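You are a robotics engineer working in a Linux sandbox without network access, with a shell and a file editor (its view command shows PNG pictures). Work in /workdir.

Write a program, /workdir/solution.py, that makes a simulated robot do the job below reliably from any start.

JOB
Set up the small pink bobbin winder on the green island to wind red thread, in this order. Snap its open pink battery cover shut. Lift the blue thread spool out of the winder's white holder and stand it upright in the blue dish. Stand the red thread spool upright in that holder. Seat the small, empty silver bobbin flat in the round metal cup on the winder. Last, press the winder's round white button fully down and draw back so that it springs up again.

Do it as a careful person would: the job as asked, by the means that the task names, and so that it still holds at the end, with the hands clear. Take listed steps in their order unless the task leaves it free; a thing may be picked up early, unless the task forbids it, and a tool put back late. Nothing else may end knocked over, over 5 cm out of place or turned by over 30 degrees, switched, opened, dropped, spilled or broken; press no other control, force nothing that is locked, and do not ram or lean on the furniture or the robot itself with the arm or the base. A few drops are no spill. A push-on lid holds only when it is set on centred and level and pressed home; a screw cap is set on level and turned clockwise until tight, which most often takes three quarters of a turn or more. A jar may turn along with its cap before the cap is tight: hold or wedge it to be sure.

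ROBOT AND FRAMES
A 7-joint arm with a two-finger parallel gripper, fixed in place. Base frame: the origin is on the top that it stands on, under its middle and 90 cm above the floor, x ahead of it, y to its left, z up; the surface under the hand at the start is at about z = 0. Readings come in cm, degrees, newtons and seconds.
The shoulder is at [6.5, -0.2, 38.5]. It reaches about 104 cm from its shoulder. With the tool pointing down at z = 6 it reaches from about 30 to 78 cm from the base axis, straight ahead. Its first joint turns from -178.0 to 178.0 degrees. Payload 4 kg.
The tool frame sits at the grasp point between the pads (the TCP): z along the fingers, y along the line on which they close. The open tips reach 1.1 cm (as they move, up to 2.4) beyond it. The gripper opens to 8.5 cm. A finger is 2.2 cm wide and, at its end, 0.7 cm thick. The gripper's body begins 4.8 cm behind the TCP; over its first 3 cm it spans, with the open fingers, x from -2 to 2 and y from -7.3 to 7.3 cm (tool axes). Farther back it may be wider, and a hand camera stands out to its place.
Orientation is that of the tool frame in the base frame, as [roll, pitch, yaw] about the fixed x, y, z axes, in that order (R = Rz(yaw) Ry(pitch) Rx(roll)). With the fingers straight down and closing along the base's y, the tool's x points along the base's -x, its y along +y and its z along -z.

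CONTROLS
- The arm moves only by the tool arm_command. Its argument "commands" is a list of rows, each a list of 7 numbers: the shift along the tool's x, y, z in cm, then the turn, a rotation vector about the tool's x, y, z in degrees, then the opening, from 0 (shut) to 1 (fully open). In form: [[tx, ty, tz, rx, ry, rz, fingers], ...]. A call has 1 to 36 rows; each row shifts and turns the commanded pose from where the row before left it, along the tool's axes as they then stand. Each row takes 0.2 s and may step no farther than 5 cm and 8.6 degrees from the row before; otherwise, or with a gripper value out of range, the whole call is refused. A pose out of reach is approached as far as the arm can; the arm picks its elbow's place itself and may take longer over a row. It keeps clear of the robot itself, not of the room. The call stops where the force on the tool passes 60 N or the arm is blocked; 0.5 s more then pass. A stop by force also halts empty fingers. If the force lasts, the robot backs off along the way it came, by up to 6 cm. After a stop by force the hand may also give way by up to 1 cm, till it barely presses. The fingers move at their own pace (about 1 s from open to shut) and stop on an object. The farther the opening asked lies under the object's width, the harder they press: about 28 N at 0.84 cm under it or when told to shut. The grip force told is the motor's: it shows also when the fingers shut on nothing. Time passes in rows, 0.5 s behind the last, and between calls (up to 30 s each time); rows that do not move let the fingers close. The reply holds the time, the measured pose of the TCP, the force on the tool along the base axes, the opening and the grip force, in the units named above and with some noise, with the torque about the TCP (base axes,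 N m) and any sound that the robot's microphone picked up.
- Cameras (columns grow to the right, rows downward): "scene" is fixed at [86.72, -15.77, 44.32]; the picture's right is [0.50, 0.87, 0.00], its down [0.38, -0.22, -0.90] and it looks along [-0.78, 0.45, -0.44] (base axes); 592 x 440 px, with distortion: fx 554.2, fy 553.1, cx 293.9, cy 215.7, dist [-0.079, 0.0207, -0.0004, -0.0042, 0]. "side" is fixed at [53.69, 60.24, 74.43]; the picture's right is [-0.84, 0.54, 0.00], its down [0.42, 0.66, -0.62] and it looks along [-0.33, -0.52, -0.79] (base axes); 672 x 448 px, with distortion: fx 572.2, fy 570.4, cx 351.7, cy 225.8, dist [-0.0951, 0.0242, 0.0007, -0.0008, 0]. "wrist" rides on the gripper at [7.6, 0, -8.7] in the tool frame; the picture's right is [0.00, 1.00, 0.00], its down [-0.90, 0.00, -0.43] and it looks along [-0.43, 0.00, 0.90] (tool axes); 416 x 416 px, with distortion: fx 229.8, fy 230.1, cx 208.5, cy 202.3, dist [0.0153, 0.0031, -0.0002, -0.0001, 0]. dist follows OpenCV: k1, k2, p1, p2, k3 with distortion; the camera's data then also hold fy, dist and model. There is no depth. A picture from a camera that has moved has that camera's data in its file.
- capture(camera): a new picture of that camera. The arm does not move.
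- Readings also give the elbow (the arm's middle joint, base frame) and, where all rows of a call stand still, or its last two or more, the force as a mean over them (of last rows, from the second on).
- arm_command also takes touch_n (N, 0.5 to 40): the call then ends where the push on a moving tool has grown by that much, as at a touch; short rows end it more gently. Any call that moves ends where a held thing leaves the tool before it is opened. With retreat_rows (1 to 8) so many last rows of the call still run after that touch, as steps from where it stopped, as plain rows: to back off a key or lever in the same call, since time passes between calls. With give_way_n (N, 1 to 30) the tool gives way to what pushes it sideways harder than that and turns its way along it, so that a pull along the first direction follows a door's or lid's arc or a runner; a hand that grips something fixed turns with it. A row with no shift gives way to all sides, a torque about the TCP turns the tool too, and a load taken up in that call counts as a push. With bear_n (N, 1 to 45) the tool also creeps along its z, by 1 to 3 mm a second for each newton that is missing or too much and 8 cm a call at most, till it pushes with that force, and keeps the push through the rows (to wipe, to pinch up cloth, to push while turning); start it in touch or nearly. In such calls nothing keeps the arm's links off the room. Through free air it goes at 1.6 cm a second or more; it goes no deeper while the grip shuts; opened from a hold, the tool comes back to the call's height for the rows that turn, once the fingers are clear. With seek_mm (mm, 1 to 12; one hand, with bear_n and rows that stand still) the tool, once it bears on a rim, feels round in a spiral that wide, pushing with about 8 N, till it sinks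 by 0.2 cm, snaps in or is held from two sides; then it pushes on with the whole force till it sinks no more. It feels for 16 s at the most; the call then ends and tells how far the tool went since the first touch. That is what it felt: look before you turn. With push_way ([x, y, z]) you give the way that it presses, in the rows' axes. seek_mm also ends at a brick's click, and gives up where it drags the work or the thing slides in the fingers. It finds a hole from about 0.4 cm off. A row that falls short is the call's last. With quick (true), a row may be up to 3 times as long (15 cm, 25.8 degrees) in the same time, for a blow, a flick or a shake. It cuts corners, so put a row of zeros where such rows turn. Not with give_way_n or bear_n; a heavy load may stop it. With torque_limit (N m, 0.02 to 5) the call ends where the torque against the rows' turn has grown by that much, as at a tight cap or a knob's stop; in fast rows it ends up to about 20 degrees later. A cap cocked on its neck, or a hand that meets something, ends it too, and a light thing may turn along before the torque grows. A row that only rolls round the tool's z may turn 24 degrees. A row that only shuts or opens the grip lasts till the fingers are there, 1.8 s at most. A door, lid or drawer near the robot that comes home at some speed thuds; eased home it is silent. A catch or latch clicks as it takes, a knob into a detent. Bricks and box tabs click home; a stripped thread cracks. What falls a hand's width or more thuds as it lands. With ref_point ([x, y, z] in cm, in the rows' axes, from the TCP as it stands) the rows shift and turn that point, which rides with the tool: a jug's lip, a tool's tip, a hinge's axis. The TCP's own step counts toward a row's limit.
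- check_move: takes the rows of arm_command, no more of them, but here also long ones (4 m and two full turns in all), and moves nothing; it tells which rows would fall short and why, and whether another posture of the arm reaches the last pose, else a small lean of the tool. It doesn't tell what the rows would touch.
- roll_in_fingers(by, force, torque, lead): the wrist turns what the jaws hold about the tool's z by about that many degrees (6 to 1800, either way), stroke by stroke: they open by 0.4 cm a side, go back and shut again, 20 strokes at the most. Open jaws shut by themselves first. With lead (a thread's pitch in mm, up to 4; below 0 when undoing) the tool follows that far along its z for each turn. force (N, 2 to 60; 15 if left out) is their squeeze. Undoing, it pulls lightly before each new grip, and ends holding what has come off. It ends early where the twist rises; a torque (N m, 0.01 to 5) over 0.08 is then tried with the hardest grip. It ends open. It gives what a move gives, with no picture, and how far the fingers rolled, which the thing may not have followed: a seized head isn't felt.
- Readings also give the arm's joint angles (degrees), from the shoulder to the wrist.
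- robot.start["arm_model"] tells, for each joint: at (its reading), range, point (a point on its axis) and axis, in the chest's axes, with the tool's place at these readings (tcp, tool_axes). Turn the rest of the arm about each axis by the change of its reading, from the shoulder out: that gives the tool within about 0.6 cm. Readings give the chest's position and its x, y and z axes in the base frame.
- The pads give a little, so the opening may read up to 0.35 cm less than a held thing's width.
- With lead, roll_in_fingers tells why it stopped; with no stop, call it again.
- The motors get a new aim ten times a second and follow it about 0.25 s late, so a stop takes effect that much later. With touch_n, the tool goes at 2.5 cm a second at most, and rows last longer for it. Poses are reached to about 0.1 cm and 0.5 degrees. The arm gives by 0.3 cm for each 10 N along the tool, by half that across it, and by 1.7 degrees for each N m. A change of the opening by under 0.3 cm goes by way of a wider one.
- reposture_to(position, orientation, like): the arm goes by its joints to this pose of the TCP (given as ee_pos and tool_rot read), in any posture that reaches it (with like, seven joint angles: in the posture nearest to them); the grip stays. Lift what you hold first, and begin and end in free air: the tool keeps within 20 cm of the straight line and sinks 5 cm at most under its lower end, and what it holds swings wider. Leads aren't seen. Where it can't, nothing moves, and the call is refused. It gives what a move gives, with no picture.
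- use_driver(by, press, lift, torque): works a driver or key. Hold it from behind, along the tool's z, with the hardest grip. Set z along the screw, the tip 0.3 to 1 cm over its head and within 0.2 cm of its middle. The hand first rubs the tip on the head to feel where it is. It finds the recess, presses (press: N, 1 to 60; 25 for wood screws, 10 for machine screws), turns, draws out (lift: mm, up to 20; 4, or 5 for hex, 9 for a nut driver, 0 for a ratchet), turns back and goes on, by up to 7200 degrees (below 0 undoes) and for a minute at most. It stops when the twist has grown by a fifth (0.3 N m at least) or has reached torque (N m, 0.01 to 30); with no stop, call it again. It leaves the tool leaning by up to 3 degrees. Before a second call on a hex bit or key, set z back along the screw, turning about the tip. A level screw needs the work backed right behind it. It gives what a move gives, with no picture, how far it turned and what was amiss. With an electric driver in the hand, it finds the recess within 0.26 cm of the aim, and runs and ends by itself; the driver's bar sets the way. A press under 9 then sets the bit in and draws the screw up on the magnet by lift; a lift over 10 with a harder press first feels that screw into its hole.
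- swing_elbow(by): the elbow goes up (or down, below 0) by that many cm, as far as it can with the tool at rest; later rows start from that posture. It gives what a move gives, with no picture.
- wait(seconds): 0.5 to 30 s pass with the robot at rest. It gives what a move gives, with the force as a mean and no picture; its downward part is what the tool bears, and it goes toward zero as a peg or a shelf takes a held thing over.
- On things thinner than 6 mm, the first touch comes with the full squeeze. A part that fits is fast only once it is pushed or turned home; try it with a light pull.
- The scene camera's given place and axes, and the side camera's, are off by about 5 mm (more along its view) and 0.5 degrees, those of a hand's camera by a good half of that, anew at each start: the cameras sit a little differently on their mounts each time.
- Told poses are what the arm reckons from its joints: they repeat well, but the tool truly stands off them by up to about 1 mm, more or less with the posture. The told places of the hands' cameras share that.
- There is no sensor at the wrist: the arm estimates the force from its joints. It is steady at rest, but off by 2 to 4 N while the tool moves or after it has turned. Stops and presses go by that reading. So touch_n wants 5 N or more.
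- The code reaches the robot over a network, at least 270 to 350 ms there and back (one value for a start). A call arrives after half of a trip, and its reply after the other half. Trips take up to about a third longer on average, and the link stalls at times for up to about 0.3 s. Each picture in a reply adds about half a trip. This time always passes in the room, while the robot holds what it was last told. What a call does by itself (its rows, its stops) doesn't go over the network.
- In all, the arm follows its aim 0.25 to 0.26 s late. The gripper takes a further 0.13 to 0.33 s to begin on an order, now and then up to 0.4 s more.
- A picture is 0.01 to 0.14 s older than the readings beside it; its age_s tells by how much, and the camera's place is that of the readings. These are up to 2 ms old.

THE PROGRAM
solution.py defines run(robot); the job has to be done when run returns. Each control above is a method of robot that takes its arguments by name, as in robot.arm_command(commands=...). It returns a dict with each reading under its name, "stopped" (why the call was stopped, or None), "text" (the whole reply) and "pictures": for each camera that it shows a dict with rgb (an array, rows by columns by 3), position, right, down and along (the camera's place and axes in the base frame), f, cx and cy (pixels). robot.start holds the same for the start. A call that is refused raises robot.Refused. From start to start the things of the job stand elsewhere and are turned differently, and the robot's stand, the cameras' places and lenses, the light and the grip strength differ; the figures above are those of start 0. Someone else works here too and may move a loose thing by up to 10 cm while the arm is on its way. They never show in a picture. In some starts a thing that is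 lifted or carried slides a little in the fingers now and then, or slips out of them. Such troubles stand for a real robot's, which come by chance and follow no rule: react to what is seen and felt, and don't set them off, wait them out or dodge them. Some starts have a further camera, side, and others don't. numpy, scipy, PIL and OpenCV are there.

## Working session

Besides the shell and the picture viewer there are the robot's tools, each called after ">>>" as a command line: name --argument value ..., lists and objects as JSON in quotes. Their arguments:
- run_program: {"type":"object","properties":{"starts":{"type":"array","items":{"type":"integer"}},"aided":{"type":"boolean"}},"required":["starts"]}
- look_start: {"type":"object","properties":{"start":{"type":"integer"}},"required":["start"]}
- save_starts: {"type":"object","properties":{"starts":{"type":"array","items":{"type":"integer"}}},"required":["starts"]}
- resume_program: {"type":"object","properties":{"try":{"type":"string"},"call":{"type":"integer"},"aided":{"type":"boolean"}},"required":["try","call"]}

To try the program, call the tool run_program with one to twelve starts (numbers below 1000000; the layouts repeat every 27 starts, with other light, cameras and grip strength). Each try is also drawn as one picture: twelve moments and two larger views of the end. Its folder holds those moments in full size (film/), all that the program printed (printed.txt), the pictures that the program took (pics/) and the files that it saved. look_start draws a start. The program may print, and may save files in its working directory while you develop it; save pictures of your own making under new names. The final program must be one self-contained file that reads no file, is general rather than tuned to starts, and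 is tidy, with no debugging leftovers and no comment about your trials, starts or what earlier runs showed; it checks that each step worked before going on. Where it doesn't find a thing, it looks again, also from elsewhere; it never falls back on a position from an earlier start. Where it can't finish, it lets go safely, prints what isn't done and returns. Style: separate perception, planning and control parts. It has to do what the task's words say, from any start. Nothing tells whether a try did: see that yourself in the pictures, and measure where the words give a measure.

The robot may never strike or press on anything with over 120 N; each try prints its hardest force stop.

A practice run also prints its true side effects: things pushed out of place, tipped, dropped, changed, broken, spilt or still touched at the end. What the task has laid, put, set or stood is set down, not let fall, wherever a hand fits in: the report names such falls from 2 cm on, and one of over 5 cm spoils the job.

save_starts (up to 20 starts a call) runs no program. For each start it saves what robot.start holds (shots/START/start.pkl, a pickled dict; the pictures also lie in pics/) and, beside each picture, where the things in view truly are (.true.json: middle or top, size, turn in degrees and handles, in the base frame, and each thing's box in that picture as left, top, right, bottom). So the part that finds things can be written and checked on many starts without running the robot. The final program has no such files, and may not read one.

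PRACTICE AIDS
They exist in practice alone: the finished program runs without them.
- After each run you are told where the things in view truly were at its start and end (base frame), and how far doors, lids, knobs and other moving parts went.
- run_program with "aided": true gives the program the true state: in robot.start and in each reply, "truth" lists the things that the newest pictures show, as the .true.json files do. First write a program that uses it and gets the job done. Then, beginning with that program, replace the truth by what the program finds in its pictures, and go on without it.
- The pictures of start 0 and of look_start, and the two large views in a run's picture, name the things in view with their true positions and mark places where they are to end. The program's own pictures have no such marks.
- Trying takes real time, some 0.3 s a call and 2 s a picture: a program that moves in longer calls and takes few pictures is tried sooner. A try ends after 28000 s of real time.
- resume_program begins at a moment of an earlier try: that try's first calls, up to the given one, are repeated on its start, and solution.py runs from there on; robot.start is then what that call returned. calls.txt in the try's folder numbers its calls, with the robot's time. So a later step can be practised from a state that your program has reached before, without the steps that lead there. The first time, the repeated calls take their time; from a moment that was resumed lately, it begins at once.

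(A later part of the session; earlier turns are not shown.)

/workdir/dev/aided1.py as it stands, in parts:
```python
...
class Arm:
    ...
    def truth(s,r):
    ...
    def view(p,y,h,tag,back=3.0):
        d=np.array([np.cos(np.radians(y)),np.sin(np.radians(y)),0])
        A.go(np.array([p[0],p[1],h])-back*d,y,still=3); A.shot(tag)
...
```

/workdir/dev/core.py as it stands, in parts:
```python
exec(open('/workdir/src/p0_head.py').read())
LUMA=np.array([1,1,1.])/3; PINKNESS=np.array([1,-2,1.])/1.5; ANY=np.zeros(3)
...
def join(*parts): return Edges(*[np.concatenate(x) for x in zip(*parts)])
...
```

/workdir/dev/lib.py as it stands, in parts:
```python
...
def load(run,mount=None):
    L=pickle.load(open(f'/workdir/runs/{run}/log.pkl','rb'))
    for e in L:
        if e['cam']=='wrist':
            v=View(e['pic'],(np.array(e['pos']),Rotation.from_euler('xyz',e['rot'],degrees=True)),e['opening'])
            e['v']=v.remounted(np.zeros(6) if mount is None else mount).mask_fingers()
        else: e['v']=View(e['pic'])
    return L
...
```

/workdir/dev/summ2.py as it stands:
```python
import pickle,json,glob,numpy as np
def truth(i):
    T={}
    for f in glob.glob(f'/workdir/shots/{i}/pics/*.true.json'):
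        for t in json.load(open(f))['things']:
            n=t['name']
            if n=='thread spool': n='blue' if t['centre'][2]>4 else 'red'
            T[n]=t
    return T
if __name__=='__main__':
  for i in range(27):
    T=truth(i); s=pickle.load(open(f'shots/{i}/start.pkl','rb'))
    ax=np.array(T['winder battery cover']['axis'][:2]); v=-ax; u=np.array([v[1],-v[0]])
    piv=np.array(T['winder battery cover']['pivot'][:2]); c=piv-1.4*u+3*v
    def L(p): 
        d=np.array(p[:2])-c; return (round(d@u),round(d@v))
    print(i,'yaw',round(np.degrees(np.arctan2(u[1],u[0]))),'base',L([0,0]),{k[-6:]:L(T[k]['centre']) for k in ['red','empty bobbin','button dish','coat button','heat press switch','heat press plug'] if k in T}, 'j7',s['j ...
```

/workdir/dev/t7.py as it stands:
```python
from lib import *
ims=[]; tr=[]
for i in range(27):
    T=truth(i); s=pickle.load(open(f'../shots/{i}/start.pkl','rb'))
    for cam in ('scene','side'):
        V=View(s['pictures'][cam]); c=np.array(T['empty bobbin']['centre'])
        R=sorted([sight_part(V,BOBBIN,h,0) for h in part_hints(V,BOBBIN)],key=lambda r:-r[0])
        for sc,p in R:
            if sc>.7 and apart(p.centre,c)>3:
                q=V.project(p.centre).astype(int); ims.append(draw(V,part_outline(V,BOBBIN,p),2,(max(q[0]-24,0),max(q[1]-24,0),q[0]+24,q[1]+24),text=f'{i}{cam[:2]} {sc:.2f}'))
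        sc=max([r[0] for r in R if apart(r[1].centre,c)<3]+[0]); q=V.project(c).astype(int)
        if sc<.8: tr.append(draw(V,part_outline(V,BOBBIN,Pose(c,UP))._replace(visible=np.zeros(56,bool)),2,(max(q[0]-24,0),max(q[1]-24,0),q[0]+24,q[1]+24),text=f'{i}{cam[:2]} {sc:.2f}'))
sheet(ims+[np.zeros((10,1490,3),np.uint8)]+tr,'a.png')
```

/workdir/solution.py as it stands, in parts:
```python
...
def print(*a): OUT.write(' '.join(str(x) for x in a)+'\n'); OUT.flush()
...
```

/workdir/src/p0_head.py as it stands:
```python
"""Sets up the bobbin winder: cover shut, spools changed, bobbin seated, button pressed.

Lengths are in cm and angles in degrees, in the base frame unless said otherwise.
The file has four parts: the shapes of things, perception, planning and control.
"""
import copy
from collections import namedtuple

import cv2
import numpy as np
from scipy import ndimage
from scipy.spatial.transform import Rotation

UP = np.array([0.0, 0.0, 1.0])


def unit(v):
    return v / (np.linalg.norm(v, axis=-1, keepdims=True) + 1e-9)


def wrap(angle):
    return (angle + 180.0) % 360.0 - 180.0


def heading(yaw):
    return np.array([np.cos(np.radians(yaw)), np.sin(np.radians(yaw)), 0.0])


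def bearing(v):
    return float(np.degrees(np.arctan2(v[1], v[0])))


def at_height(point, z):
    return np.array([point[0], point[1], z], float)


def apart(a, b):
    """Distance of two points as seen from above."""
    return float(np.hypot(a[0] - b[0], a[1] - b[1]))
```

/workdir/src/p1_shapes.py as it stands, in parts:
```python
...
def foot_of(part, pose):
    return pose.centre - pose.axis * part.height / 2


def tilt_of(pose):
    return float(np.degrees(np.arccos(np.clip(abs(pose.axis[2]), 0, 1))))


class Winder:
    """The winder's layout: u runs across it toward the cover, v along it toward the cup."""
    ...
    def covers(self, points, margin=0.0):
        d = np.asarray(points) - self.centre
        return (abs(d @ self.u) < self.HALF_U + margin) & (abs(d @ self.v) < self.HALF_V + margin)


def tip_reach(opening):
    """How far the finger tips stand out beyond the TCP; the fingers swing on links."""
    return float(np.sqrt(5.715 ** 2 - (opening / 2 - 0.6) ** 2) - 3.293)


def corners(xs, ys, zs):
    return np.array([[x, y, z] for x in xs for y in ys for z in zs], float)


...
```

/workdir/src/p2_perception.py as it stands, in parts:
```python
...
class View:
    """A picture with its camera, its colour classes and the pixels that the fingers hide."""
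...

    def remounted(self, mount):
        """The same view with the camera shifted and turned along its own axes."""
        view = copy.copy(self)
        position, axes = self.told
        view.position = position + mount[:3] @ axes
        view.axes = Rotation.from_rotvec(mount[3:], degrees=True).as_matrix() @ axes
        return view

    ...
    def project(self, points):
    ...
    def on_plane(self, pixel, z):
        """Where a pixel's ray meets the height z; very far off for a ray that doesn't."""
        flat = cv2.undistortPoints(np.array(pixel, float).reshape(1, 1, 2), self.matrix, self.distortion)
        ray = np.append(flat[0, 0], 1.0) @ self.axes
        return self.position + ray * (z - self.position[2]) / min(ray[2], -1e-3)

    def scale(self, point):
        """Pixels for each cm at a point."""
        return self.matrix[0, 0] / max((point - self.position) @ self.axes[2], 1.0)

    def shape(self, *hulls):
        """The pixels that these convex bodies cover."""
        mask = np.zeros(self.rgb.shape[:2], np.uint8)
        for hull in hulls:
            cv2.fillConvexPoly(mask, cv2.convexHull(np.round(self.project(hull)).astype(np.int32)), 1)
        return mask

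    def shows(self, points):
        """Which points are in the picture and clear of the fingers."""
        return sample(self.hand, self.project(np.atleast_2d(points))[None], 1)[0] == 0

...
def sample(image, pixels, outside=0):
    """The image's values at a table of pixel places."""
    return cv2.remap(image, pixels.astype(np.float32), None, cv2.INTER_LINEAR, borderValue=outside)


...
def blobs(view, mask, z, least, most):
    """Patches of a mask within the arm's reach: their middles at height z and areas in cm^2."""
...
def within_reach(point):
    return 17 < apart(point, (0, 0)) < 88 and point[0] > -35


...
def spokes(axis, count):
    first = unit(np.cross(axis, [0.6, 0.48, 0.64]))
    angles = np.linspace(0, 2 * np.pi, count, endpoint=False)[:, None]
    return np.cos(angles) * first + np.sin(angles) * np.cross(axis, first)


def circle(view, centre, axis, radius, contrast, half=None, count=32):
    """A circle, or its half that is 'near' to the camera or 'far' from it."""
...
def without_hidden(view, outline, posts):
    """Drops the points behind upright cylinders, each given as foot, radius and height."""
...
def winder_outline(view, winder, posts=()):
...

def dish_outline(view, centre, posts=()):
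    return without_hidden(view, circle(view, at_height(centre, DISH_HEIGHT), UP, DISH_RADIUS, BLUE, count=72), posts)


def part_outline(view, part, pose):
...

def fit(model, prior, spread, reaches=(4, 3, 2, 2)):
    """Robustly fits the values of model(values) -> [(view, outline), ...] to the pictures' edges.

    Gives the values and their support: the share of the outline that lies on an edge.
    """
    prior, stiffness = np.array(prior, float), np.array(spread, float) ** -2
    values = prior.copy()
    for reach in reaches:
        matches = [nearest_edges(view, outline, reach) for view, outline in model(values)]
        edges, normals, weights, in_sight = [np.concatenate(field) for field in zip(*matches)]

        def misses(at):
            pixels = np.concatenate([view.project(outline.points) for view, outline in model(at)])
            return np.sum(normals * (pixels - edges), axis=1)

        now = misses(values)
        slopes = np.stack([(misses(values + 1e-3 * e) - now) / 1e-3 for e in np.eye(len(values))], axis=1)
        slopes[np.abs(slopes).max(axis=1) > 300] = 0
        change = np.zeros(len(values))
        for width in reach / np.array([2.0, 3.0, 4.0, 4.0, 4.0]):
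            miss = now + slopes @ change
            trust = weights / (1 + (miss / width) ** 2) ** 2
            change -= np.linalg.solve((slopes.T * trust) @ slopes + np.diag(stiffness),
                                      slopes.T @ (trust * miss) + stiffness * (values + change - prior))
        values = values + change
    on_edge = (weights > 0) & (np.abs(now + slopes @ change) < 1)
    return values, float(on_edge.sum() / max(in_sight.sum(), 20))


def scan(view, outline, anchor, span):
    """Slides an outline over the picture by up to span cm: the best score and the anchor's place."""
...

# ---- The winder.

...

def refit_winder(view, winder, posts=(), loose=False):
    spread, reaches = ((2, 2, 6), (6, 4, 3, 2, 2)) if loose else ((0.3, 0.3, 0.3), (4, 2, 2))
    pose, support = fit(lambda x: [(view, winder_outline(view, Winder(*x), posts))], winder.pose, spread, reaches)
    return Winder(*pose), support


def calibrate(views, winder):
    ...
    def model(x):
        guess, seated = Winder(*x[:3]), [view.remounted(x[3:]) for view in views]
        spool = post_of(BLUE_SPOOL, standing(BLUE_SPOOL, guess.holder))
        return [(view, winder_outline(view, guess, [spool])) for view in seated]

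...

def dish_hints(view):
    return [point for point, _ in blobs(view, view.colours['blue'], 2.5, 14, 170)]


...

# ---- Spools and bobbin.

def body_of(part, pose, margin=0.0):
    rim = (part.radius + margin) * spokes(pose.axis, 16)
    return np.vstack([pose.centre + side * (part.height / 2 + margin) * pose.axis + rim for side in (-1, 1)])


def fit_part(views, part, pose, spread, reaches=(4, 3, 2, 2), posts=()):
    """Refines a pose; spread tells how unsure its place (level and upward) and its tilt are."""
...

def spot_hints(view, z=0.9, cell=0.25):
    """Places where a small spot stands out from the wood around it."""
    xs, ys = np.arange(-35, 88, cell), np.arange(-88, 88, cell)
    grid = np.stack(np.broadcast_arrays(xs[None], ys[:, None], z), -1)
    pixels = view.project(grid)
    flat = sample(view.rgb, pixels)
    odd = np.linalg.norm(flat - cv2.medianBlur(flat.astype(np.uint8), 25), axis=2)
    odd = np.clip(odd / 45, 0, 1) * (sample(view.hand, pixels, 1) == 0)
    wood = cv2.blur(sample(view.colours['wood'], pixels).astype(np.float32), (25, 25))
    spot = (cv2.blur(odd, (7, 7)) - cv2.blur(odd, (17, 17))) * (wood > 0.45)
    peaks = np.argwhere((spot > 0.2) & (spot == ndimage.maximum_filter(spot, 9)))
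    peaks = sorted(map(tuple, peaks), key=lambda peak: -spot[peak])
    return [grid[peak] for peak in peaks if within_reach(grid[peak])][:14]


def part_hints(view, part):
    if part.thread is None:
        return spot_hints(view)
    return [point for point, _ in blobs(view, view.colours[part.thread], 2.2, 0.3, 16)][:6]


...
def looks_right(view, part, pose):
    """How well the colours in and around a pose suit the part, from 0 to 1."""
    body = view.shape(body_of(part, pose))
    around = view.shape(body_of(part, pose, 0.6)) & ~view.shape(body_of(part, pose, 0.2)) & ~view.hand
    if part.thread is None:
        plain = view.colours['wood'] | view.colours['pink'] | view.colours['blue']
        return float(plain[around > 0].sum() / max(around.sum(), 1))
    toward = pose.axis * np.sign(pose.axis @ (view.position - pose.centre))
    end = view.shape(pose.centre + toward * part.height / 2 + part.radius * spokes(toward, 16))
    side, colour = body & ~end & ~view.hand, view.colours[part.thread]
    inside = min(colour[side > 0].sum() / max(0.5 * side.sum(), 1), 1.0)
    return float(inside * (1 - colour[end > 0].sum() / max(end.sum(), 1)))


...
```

View /workdir/dev/a.png

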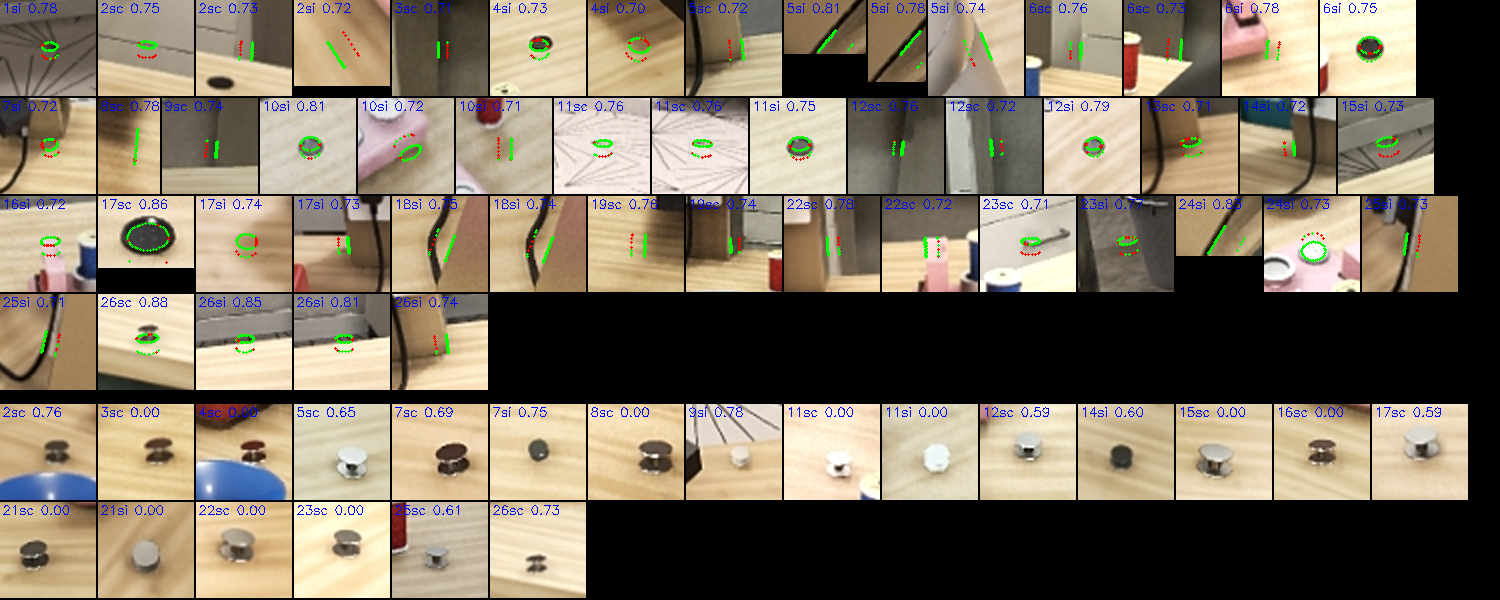

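```bash
cd /workdir; python3 - <<'E'
s=open('src/p2_perception.py').read()
a=s.index("def spot_hints"); b=s.index("def part_hints")
s=s[:a]+'''def spot_hints(view, z=0.8):
    """Places where a spot of about the bobbin's size stands out from its ground."""
    odd = view.oddness * (1 - view.hand)
    ground = view.colours['wood'] | view.colours['pink'] | view.colours['blue']
    found = []
    for size in (7, 11, 15, 21, 29):
        wide = (2 * size + 5, 2 * size + 5)
        spot = cv2.blur(odd, (size, size)) - 1.3 * cv2.blur(odd, wide)
        spot *= cv2.blur(ground.astype(np.float32), wide) > 0.55
        for row, column in np.argwhere((spot > 0.15) & (spot == ndimage.maximum_filter(spot, size))):
            point = view.on_plane((column, row), z)
            if within_reach(point) and 1.1 < size / view.scale(point) < 2.3:
                found.append((spot[row, column], point))
    hints = []
    for _, point in sorted(found, key=lambda spot: -spot[0]):
        if all(apart(point, other) > 1.5 for other in hints):
            hints.append(point)
    return hints[:8]


'''+s[b:]
s=s.replace('''        plain = view.colours['wood'] | view.colours['pink'] | view.colours['blue']
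        return float(plain[around > 0].sum() / max(around.sum(), 1))
''','''        inside, outside = [view.oddness[mask > 0].sum() / max(mask.sum(), 1) for mask in (body & ~view.hand, around)]
        return float(np.clip((inside - outside) / 0.6, 0, 1) * (1 - outside))
''')
s=s.replace('''    def remounted(self''','''    @cached_property
    def oddness(self):
        """How far each pixel differs from the ground around it, from 0 to 1; shadows count little."""
        ground = cv2.medianBlur(self.rgb.astype(np.uint8), 61)
        ratio = np.log((cv2.GaussianBlur(self.rgb, (0, 0), 0.8) + 20) / (ground + np.float32(20)))
        light = ratio.mean(axis=2)
        tint = np.linalg.norm(ratio - light[..., None], axis=2)
        return np.clip(np.hypot(light / np.where(light > 0, 0.25, 0.6), tint / 0.1) - 0.45, 0, 1).astype(np.float32)

    def remounted(self''')
open('src/p2_perception.py','w').write(s)
h=open('src/p0_head.py').read().replace("from collections import namedtuple\n","from collections import namedtuple\nfrom functools import cached_property\n"); open('src/p0_head.py','w').write(h)
E
cd dev; sed -i 's/sc>.7 and/sc>.35 and/; s/if sc<.8:/if sc<.55:/' t7.py; time python3 t7.py
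```

```text
real	0m20.831s
user	0m20.910s
sys	0m0.180s
```

View /workdir/dev/a.png

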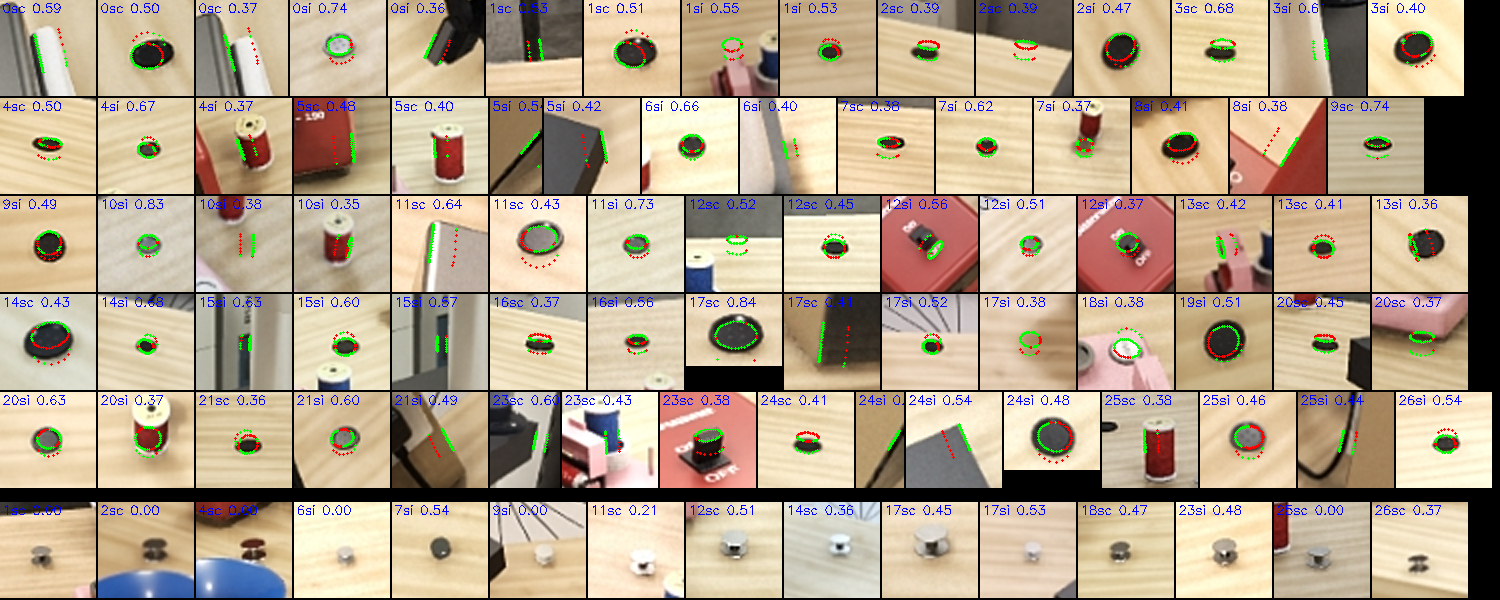

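```bash
cd /workdir; python3 - <<'E'
s=open('src/p2_perception.py').read()
a=s.index("# ---- The winder."); b=s.index("def refit_winder")
s=s[:a]+'''# ---- What a picture shows of a thing: a score from 0 to 1, a place, and the thing as fitted.

Sighting = namedtuple('Sighting', 'score place thing')


def best_first(sightings):
    return sorted(sightings, key=lambda sighting: -sighting.score)


def wood_around(view, place, radius):
    return view.share('wood', at_height(place, 0) + radius * spokes(UP, 24))


# ---- The winder.

def winder_sightings(view):
    mask = cv2.morphologyEx(view.colours['pink'], cv2.MORPH_OPEN, np.ones((3, 3), np.uint8))
    found = []
    for hint, _ in blobs(view, mask, 2.8, 12, 220)[:4]:
        trials = []
        for yaw in range(0, 360, 6):
            score, place = scan(view, winder_outline(view, Winder(*hint[:2], yaw)), at_height(hint, Winder.TOP), 4.0)
            trials.append((score, *place[:2], yaw))
        fits = [refit_winder(view, Winder(*trial[1:]), loose=True) for trial in sorted(trials)[-4:]]
        winder, support = max(fits, key=lambda result: result[1])
        top = np.array([winder.at(u, v, Winder.TOP) for u in range(-4, 5) for v in range(-7, 8)])
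        found.append(Sighting(support * min(view.share('pink', top) / 0.45, 1), winder.centre, winder))
    return best_first(found)


'''+s[b:]
a=s.index("def dish_hints"); b=s.index("# ---- Spools and bobbin.")
s=s[:a]+'''def dish_sightings(view, posts=()):
    found = []
    for hint, _ in blobs(view, view.colours['blue'], 2.5, 12, 170)[:3]:
        place = at_height(hint, DISH_HEIGHT)
        for span in (5.0, 1.5):
            _, place = scan(view, dish_outline(view, place, posts), place, span)
        xy, support = fit(lambda x: [(view, dish_outline(view, x, posts))], place[:2], (2, 2), (6, 5, 4), 3.0)
        wall = without_hidden(view, circle(view, at_height(xy, DISH_HEIGHT), UP, DISH_RADIUS - 0.7, ANY), posts)
        wall = wall.points[wall.visible]
        score = support * view.share('blue', wall) * min(view.shows(wall).sum() / 14, 1)
        found.append(Sighting(score, at_height(xy, DISH_FLOOR), at_height(xy, DISH_FLOOR)))
    return best_first(found)


'''+s[b:]
s=s.replace("def fit(model, prior, spread, reaches=(4, 3, 2, 2)):","def fit(model, prior, spread, reaches=(4, 3, 2, 2), tolerance=1.0):").replace("slopes @ change) < 1)","slopes @ change) < tolerance)")
s=s.replace("def dish_outline(view, centre, posts=()):\n","def dish_outline(view, centre, posts):\n")
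s=s.replace("- 0.45, 0, 1)","- 0.35, 0, 1)")
a=s.index("def spot_hints")
s=s[:a]+'''def fit_held(view, part, held):
    """A held part's pose in the tool frame. It can slide and swivel between the pads."""
    position, rotation = view.tool

    def posed(x):
        return Pose(held.centre + (x[0], 0, x[1]), Rotation.from_euler('y', x[2], degrees=True).apply(held.axis))

    def model(x):
        return [(view, part_outline(view, part, from_tool(view.tool, posed(x))))]

    values, support = fit(model, np.zeros(3), (0.1, 0.02, 1.0), (2, 2))
    if support < 0.7:
        for sunk in np.arange(-0.25, 0.45 * part.height, 0.25):
            for swivel in (0, -10, 10):
                trial = fit(model, (0, sunk, swivel), (0.5, 0.2, 6.0), (6, 4, 2, 2))
                if trial[1] > support + 0.05:
                    values, support = trial
    return posed(values), support


def from_tool(tool, pose):
    position, rotation = tool
    return Pose(position + rotation.apply(pose.centre), rotation.apply(pose.axis))


def spot_hints(view, ground, z):
    """Places where a spot of about the bobbin's size stands out from a ground of given colours."""
    odd = view.oddness * (1 - view.hand)
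    ground = np.max([view.colours[name] for name in ground], axis=0).astype(np.float32)
    found = []
    for size in (7, 11, 15, 21, 29):
        wide = (2 * size + 5, 2 * size + 5)
        spot = (cv2.blur(odd, (size, size)) - 1.3 * cv2.blur(odd, wide)) * (cv2.blur(ground, wide) > 0.55)
        for row, column in np.argwhere((spot > 0.1) & (spot == ndimage.maximum_filter(spot, size))):
            point = view.on_plane((column, row), z)
            if within_reach(point) and 1.1 < size / view.scale(point) < 2.3:
                found.append((spot[row, column], point))
    hints = []
    for _, point in sorted(found, key=lambda spot: -spot[0]):
        if all(apart(point, other) > 1.5 for other in hints):
            hints.append(point)
    return hints[:8]


def flat_disc_support(view, place):
    """How well a flat disc, wider than the bobbin, explains the spot at a place."""
    def rim(xy):
        return circle(view, at_height(xy, 0.3), UP, 1.4, ANY, count=40)

    _, place = scan(view, rim(place), at_height(place, 0.3), 1.8)
    xy, support = fit(lambda x: [(view, rim(x))], place[:2], (0.5, 0.5), (2, 2))
    inner = sample(view.oddness, view.project(at_height(xy, 0.3) + 1.15 * spokes(UP, 24))[None])
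    return support * float(np.mean(inner > 0.3))


def looks_right(view, part, pose):
    """How well the colours in and around a pose suit the part, from 0 to 1."""
    def mean(values, mask):
        return float(values[mask > 0].sum() / max(mask.sum(), 1))

    body = view.shape(body_of(part, pose)) & ~view.hand
    around = view.shape(body_of(part, pose, 0.6)) & ~view.shape(body_of(part, pose, 0.2)) & ~view.hand
    if part.thread is None:
        inside, outside = mean(view.oddness, body), mean(view.oddness, around)
        return float(np.clip((inside - outside) / 0.55, 0, 1)) * (1 - outside)
    toward = pose.axis * np.sign(pose.axis @ (view.position - pose.centre))
    end = view.shape(pose.centre + toward * part.height / 2 + part.radius * spokes(toward, 16))
    colour = view.colours[part.thread]
    return min(2 * mean(colour, body & ~end), 1.0) * (1 - mean(colour, end)) * (1 - mean(view.colours['red'], around))


def sight_part(view, part, hint, floor, may_lie=True):
    """The resting pose near a hint that suits the picture best."""
    pixel = view.project(hint)

    def scanned(height, axis):
        centre = view.on_plane(pixel, floor + height)
        score, centre = scan(view, part_outline(view, part, Pose(centre, axis)), centre, 1.8)
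        return score, Pose(centre, axis)

    poses = [scanned(part.height / 2, UP)[1]]
    if may_lie:
        poses.append(max((scanned(part.radius, heading(yaw)) for yaw in range(0, 180, 12)), key=lambda s: s[0])[1])
    found = []
    for pose in poses:
        upright = tilt_of(pose) < 45
        pose, support = fit_part([view], part, pose, (0.5, 0.01, 0.1 if upright else 3.0), (2, 2))
        if not upright:
            pose = pose._replace(axis=unit(at_height(pose.axis, 0)))
        found.append(Sighting(support * looks_right(view, part, pose) * (1.0 if upright else 0.9), pose.centre, pose))
    best = best_first(found)[0]
    if part.thread is None and best.score > 0.2:
        doubt = np.clip((flat_disc_support(view, view.on_plane(view.project(best.place), 0.3)) - 0.5) / 0.25, 0, 0.9)
        best = best._replace(score=best.score * (1 - doubt))
    return best


def part_sightings(view, part, winder, dish, may_lie):
    """Sightings of a part on the table, in the dish or on the winder."""
    if part.thread is None:
        hints = spot_hints(view, ('wood', 'pink', 'blue') if may_lie else ('wood',), 0.8)
    else:
        hints = [point for point, _ in blobs(view, view.colours[part.thread], 2.2, 0.3, 16)[:5]]
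    found = []
    for hint in hints:
        in_dish = dish is not None and apart(hint, dish) < DISH_RADIUS - 1
        sighting = sight_part(view, part, hint, DISH_FLOOR if in_dish else 0.0, may_lie)
        if not winder.covers(sighting.place) and (in_dish or wood_around(view, sighting.place, 3.0) > 0.3):
            found.append(sighting)
    return best_first(found)


'''
open('src/p2_perception.py','w').write(s)
E
cat > src/p3_planning.py <<'E'
# ====================================================================== planning

# A pose of the hand: the fingers point down, the camera is on the side of yaw, and lean tips
# the hand over toward the camera's side.
Hand = namedtuple('Hand', 'position yaw lean')

LOOK_HEIGHT = 28.0
YAW_RANGE = (-210.0, 95.0)      # about the arm's own direction, with the elbow out to the left


def rotation_of(hand):
    return Rotation.from_euler('xyz', [180.0, hand.lean, hand.yaw], degrees=True)


def tool_of(hand):
    return hand.position, rotation_of(hand)


def raised(hand, by):
    return hand._replace(position=hand.position + by * UP)


def wrist_yaw(yaw, point):
    """The yaw counted so that the wrist gets there within its range, and by how much it doesn't."""
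    direction, middle = bearing(point - SHOULDER), np.mean(YAW_RANGE)
    turn = wrap(yaw - direction - middle) + middle
    return direction + turn, max(YAW_RANGE[0] - turn, turn - YAW_RANGE[1], 0.0)


def hand_points(opening):
    """Points all over the fingers, the gripper, its camera and the wrist, in the tool frame."""
    def block(xs, ys, zs):
        return corners(*[np.linspace(a, b, int(abs(b - a) / 1.5) + 2) for a, b in (xs, ys, zs)])

    tip, y, links = tip_reach(opening), opening / 2, 5.3 + 0.24 * opening
    side = np.vstack([block((-1.1, 1.1), (y, y + 0.8), (tip, tip - 1.0)),
                      block((-1.1, 1.1), (y, y + 1.7), (tip - 1.5, tip - 4.0)),
                      block((-1.5, 1.5), (y, y + 3.5), (tip - 4.5, -3.5)),
                      block((-1.9, 1.9), (0.5, links), (-4.5, -9.0))])
    return np.vstack([side, side * (1, -1, 1),
                      block((-5.3, -3.0), (-1.8, 1.8), (-8.0, -12.3)),
                      block((5.5, 10.0), (-1.5, 1.5), (-7.8, -12.0)),
                      block((4.0, 8.6), (-4.5, 4.5), (-13.8, -16.0)),
                      *[radius * spokes(UP, 16) - z * UP for radius, z in ((3.8, 9.5), (3.8, 12), (4.6, 14.5), (4.8, 19))]])


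class Space:
    """The room over the table. A cell counts as taken until the table has been seen through it."""
    CORNER, SHAPE = np.array([-45.0, -100.0, 0.8]), (150, 200, 23)
    LOW = 5

    def __init__(self):
        self.cells = self.CORNER + np.stack(np.indices(self.SHAPE, dtype=np.float32), -1)
        self.floor = self.cells[:, :, 0] * (1, 1, 0)
        self.taken = np.ones(self.SHAPE, bool)
        self.table = np.zeros(self.SHAPE[:2], bool)
        self.maps = None

    def note_table(self, view):
        wood = cv2.erode(view.colours['wood'] & ~view.hand, np.ones((5, 5), np.uint8))
        self.table |= sample(wood, view.project(self.floor)) > 0
        self.maps = None

    def carve(self, view, low_things=()):
        """Frees the cells in front of the table, of pink and blue, and of things of known height."""
        free_from = np.full(view.hand.shape, 99, np.uint8)
        for colour, height in (('pink', 6), ('blue', 5), ('wood', 0)):
            free_from[view.colours[colour] > 0] = height
        free_from = cv2.morphologyEx(free_from, cv2.MORPH_OPEN, np.ones((3, 3), np.uint8))
        for hull, height in low_things:
            covered = view.shape(hull) > 0
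            free_from[covered] = np.minimum(free_from[covered], height)
        free_from[view.hand > 0] = 99
        free_from = cv2.dilate(free_from, np.ones((5, 5), np.uint8))
        pixels = view.project(self.cells.reshape(self.SHAPE[0], -1, 3))
        self.taken &= self.cells[..., 2] < sample(free_from, pixels, 99).reshape(self.SHAPE)
        self.note_table(view)

    def forget_loose_things(self):
        self.taken[:, :, :self.LOW] = True
        self.maps = None

    def lookup(self, name, points):
        if self.maps is None:
            self.maps = self.distance_maps()
        index = np.clip(np.round(points - self.CORNER - (0, 0, 0.5)), 0, np.array(self.SHAPE) - (1, 1, 0)).astype(int)
        return self.maps[name][index[..., 0], index[..., 1], index[..., 2]]

    def distance_maps(self):
        """Level distances to what may be in the way, to what stands on the table, and to the table."""
        solid = np.logical_or.accumulate(self.taken[:, :, ::-1], axis=2)[:, :, ::-1]
        solid = np.dstack([solid, np.zeros(self.SHAPE[:2], bool)])
        own_column = np.linalg.norm(self.floor - (3, 0, 0), axis=2) < 12
        top = np.zeros(self.SHAPE[:2], np.uint8)
        seen = np.argwhere(~self.taken[:, :, self.LOW] & self.table)[:, ::-1]
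        if len(seen):
            cv2.fillConvexPoly(top, cv2.convexHull(seen.astype(np.int32)), 1)
        top = ndimage.binary_dilation(top, iterations=2)

        def distances(masks):
            return np.dstack([cv2.distanceTransform((~mask).astype(np.uint8), cv2.DIST_L2, 5) - 0.5 for mask in masks])

        layers = np.moveaxis(solid, 2, 0)
        return dict(anything=distances(layer | own_column for layer in layers),
                    standing=distances(layer & top | own_column for layer in layers),
                    table=np.repeat(distances([self.table]), len(layers), axis=2))

    def clearance(self, hand, points, name='anything'):
        return float(self.lookup(name, hand.position + rotation_of(hand).apply(points)).min())


def route(start, goal, height):
    """Hand poses from over start to over goal at one height, passing outside the robot's stand."""
    nearest = min(30.0, *[apart(hand.position, (0, 0)) for hand in (start, goal)])
    count = int(max(apart(start.position, goal.position) / 2.5, abs(goal.yaw - start.yaw) / 8,
                    abs(goal.lean - start.lean) / 5)) + 2
    poses = []
    for share in np.linspace(0, 1, count):
        position, yaw, lean = [a + share * (b - a) for a, b in zip(start, goal)]
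        position = position * max(nearest / apart(position, (0, 0)), 1.0)
        poses.append(Hand(at_height(position, height), yaw, lean))
    return poses


def plan_travel(space, start, goal, points):
    """The lowest route that is known to be clear; the map's things all end below LOOK_HEIGHT."""
    height = max(start.position[2], goal.position[2])
    while height < LOOK_HEIGHT:
        poses = route(start, goal, height)
        needed = min(1.5, *[space.clearance(raised(hand, -1.5), points) for hand in (poses[0], poses[-1])])
        if all(space.clearance(raised(hand, -1.5), points) >= max(needed, 0.4) for hand in poses):
            break
        height = min(height + 2.0, LOOK_HEIGHT)
    return route(start, goal, height) + [goal]


def plan_looks(space, place, current, earlier, ahead=False):
    """High poses that show a place, best first: over the open table and from a new side."""
    points = hand_points(FULL_OPENING)[::5]
    options = []
    for yaw in range(0, 360, 20):
        for back in ((-3, 3) if ahead else (4, 10, 16)):
            position = at_height(place, LOOK_HEIGHT) + back * heading(yaw)
            wrist, beyond = wrist_yaw(yaw, position)
            hand = Hand(position, wrist, 0.0)
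            spread = hand.position + rotation_of(hand).apply(points)
            camera = position + 7.6 * heading(yaw)
            cost = (beyond + 0.3 * abs(back) + 0.008 * abs(wrist - current.yaw)
                    + 3 * max(space.lookup('table', spread).max() - 5, 0)
                    + 3 * max(4 - space.lookup('anything', spread).min(), 0)
                    + 2 * max(apart(position, (0, 0)) - 72, 28 - apart(position, (0, 0)), 0)
                    + 0.4 * sum(max(18 - apart(camera, other), 0) for other in earlier))
            options.append((cost, hand))
    return [hand for _, hand in sorted(options, key=lambda option: option[0])]


def next_unsearched(space, searched):
    """The nearest stretch of table that no look has been aimed at, or None."""
    cells = [cell for cell in space.floor[ndimage.binary_erosion(space.table, iterations=2)][::7]
             if 27 < apart(cell, (0, 0)) < 72 and cell[0] > -20 and all(apart(cell, s) > 18 for s in searched)]
    last = searched[-1] if searched else (45, 0)
    return min(cells, key=lambda cell: apart(cell, last), default=None)


def rank_by_room(space, hands, points, current):
    """Hand poses with the room that they have, best first: roomy, upright, and little to turn."""
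    options = []
    for hand in hands:
        wrist, beyond = wrist_yaw(hand.yaw, hand.position)
        hand = hand._replace(yaw=wrist)
        room, sure_room = [space.clearance(hand, points, name) for name in ('anything', 'standing')]
        cost = (beyond - 10 * min(sure_room, 2.0) - 2 * min(room, 2.5) - 0.5 * min(sure_room, 5.0)
                + 0.2 * abs(hand.lean) + 0.004 * abs(wrist - current.yaw)
                + 0.01 * abs(wrist - bearing(hand.position - SHOULDER) + 80))
        options.append((cost, hand, sure_room))
    return [(hand, room) for _, hand, room in sorted(options, key=lambda option: option[0])]


def grasp_at(part, pose, yaw, lean):
    """The hand that has an upright part's grip between its pads, with the tips clear of the floor."""
    hand = Hand(np.zeros(3), yaw, lean)
    tip = tip_reach(2 * part.radius)
    depth = min(1.1, part.height * 0.3)
    down = rotation_of(hand).apply(UP)
    grip = foot_of(part, pose) + (part.grip_height - tip + depth + 0.9 * abs(down[:2]).max()) * UP
    return hand._replace(position=grip - (tip - depth) * down)


def placing(part, held, foot, yaw):
    """The hand that stands a held part upright with its foot at a point."""
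    hand = Hand(np.zeros(3), yaw, float(np.degrees(np.arctan2(-held.axis[0], -held.axis[2]))))
    return hand._replace(position=foot - rotation_of(hand).apply(foot_of(part, held)))


def held_in(hand_tool, pose):
    """A part's pose in the tool frame once the pads have centred it."""
    position, rotation = hand_tool
    return Pose(rotation.inv().apply(pose.centre - position) * (1, 0, 1), unit(rotation.inv().apply(pose.axis) * (1, 0, 1)))


E
cat > dev/t8.py <<'E'
from lib import *
t0=time.time()
for i in range(27):
    T=truth(i); s=pickle.load(open(f'../shots/{i}/start.pkl','rb'))
    ax=np.array(T['winder battery cover']['axis']); v=-ax; u=np.array([v[1],-v[0],0]); c=np.array(T['winder battery cover']['pivot'])-1.4*u+3*v
    W=Winder(*c[:2],bearing(u)); out=f'{i}'
    for cam in ('scene','side'):
        V=View(s['pictures'][cam]); f=lambda S,c:' '.join(f"{int(x.score*100)}{'*' if apart(x.place,c)<4 else ''}" for x in S[:3] if x.score>.12)
        out+=f" | W {f(winder_sightings(V),c)} D {f(dish_sightings(V),T['button dish']['centre'])} R {f(part_sightings(V,RED_SPOOL,W,None,False),T['red']['centre'])} B {f(part_sightings(V,BOBBIN,W,None,False),T['empty bobbin']['centre'])}"
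    print(out)
print(time.time()-t0)
E
cd dev; python3 t8.py
```

```text
0 | W 37* 33 18 D 96* R  B 70* 37 36 | W 73* D 100* 24 R 91* B 84* 26 24
1 | W 42* D 96* 38 R 86* B 37* 15 | W 72* D 100* R 85* B 88* 53 16
2 | W 43* D 96* R 97* B 18 | W 69* 13 D 68* R 82* B 72* 21 17
3 | W 54* D 93* R  B 58* 21 13 | W 49* 48* D 71* R 92* B 77* 17 12
4 | W 46* 27 D 93* R  B  | W 54* D 100* R 86* B 89* 50 36
5 | W 56* D 96* R 87* B 68* 24 19 | W 70* D 100* R 93* B 87* 28
6 | W 51* 37 D 87* R 69* B 84* 15 | W 47* 28 D 93* R 75* B 38
7 | W 48* 17 D 96* R 96* B 61* 18 12 | W 79* 21 D 100* R 70* B 55* 19
8 | W 46* D 90* R  B 75* 15 | W 50* 24 D 81* R 97* B 75* 68 19
9 | W 61* D 100* R 84* B 81* 26 17 | W 75* 21 15 D 100* R 63* 12 B 38* 12
10 | W 53* D 93* R 100* B 88* 15 | W 60* 14 D 100* R 84* B 81*
11 | W 19 D 96* 30 R 92* 19 B 39 28 27 | W 61* D 100* R 90* B 74* 19 12
12 | W 75* D 100* R 100* B 57 33 | W 59* 18 D 100* R 86* B 84* 22 15
13 | W 64* D 90* R 84* B 87* 16 16 | W 55* 16 D 100* R 95* B 98* 27 22
14 | W 42* D 93* R 97* B 48* 13 12 | W 60* D 96* 45 27 R 78* B 45*
15 | W 58* D 90* R 87* B 65* 22 16 | W 51* D 84* R 95* B 79* 17
16 | W 50* D 93* R 95* B 87* 28 12 | W 73* D 96* R 94* B 82* 14
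17 | W 42* 17 D 96* 32 R 96* B 24* | W 74* 12 D 100* 43 R  B 69* 40 24
18 | W 69* D 100* R 92* B 58* 31 16 | W 64* D 96* R 87* B 82* 32 18
19 | W 61* D 87* R 70* B 73* 28 24 | W 81* 17 D 100* R 79* 50 B 84* 25
20 | W 50* 22 D 93* R 80 B 86* 25 | W 70* D 82* R 79* B 69* 24 18
21 | W 61* D 100* R 95* B 82* 35 | W 62* D 100* R 96* B 86* 14
22 | W 64* D 90* R 88* B 85* 39 33 | W 63* 18 D 96* R 90* B 62* 32 20
23 | W 31* 21 D 57* R 81* B 89* 13 12 | W 43* D 93* 36 R 95* B 54* 35 20
24 | W 55* 24 D 96* R 96* B 66* 24 15 | W 63* D 96* 18 R 91* B 82* 30 23
25 | W 45* 31 D 96* R 85* B 36 33 32 | W 59* D 96* R 91* B 90* 20 19
26 | W 41 D 87* R 63* B 45* 29 19 | W 72* D 75* R 92* B 78* 37 17
200.32906937599182
```

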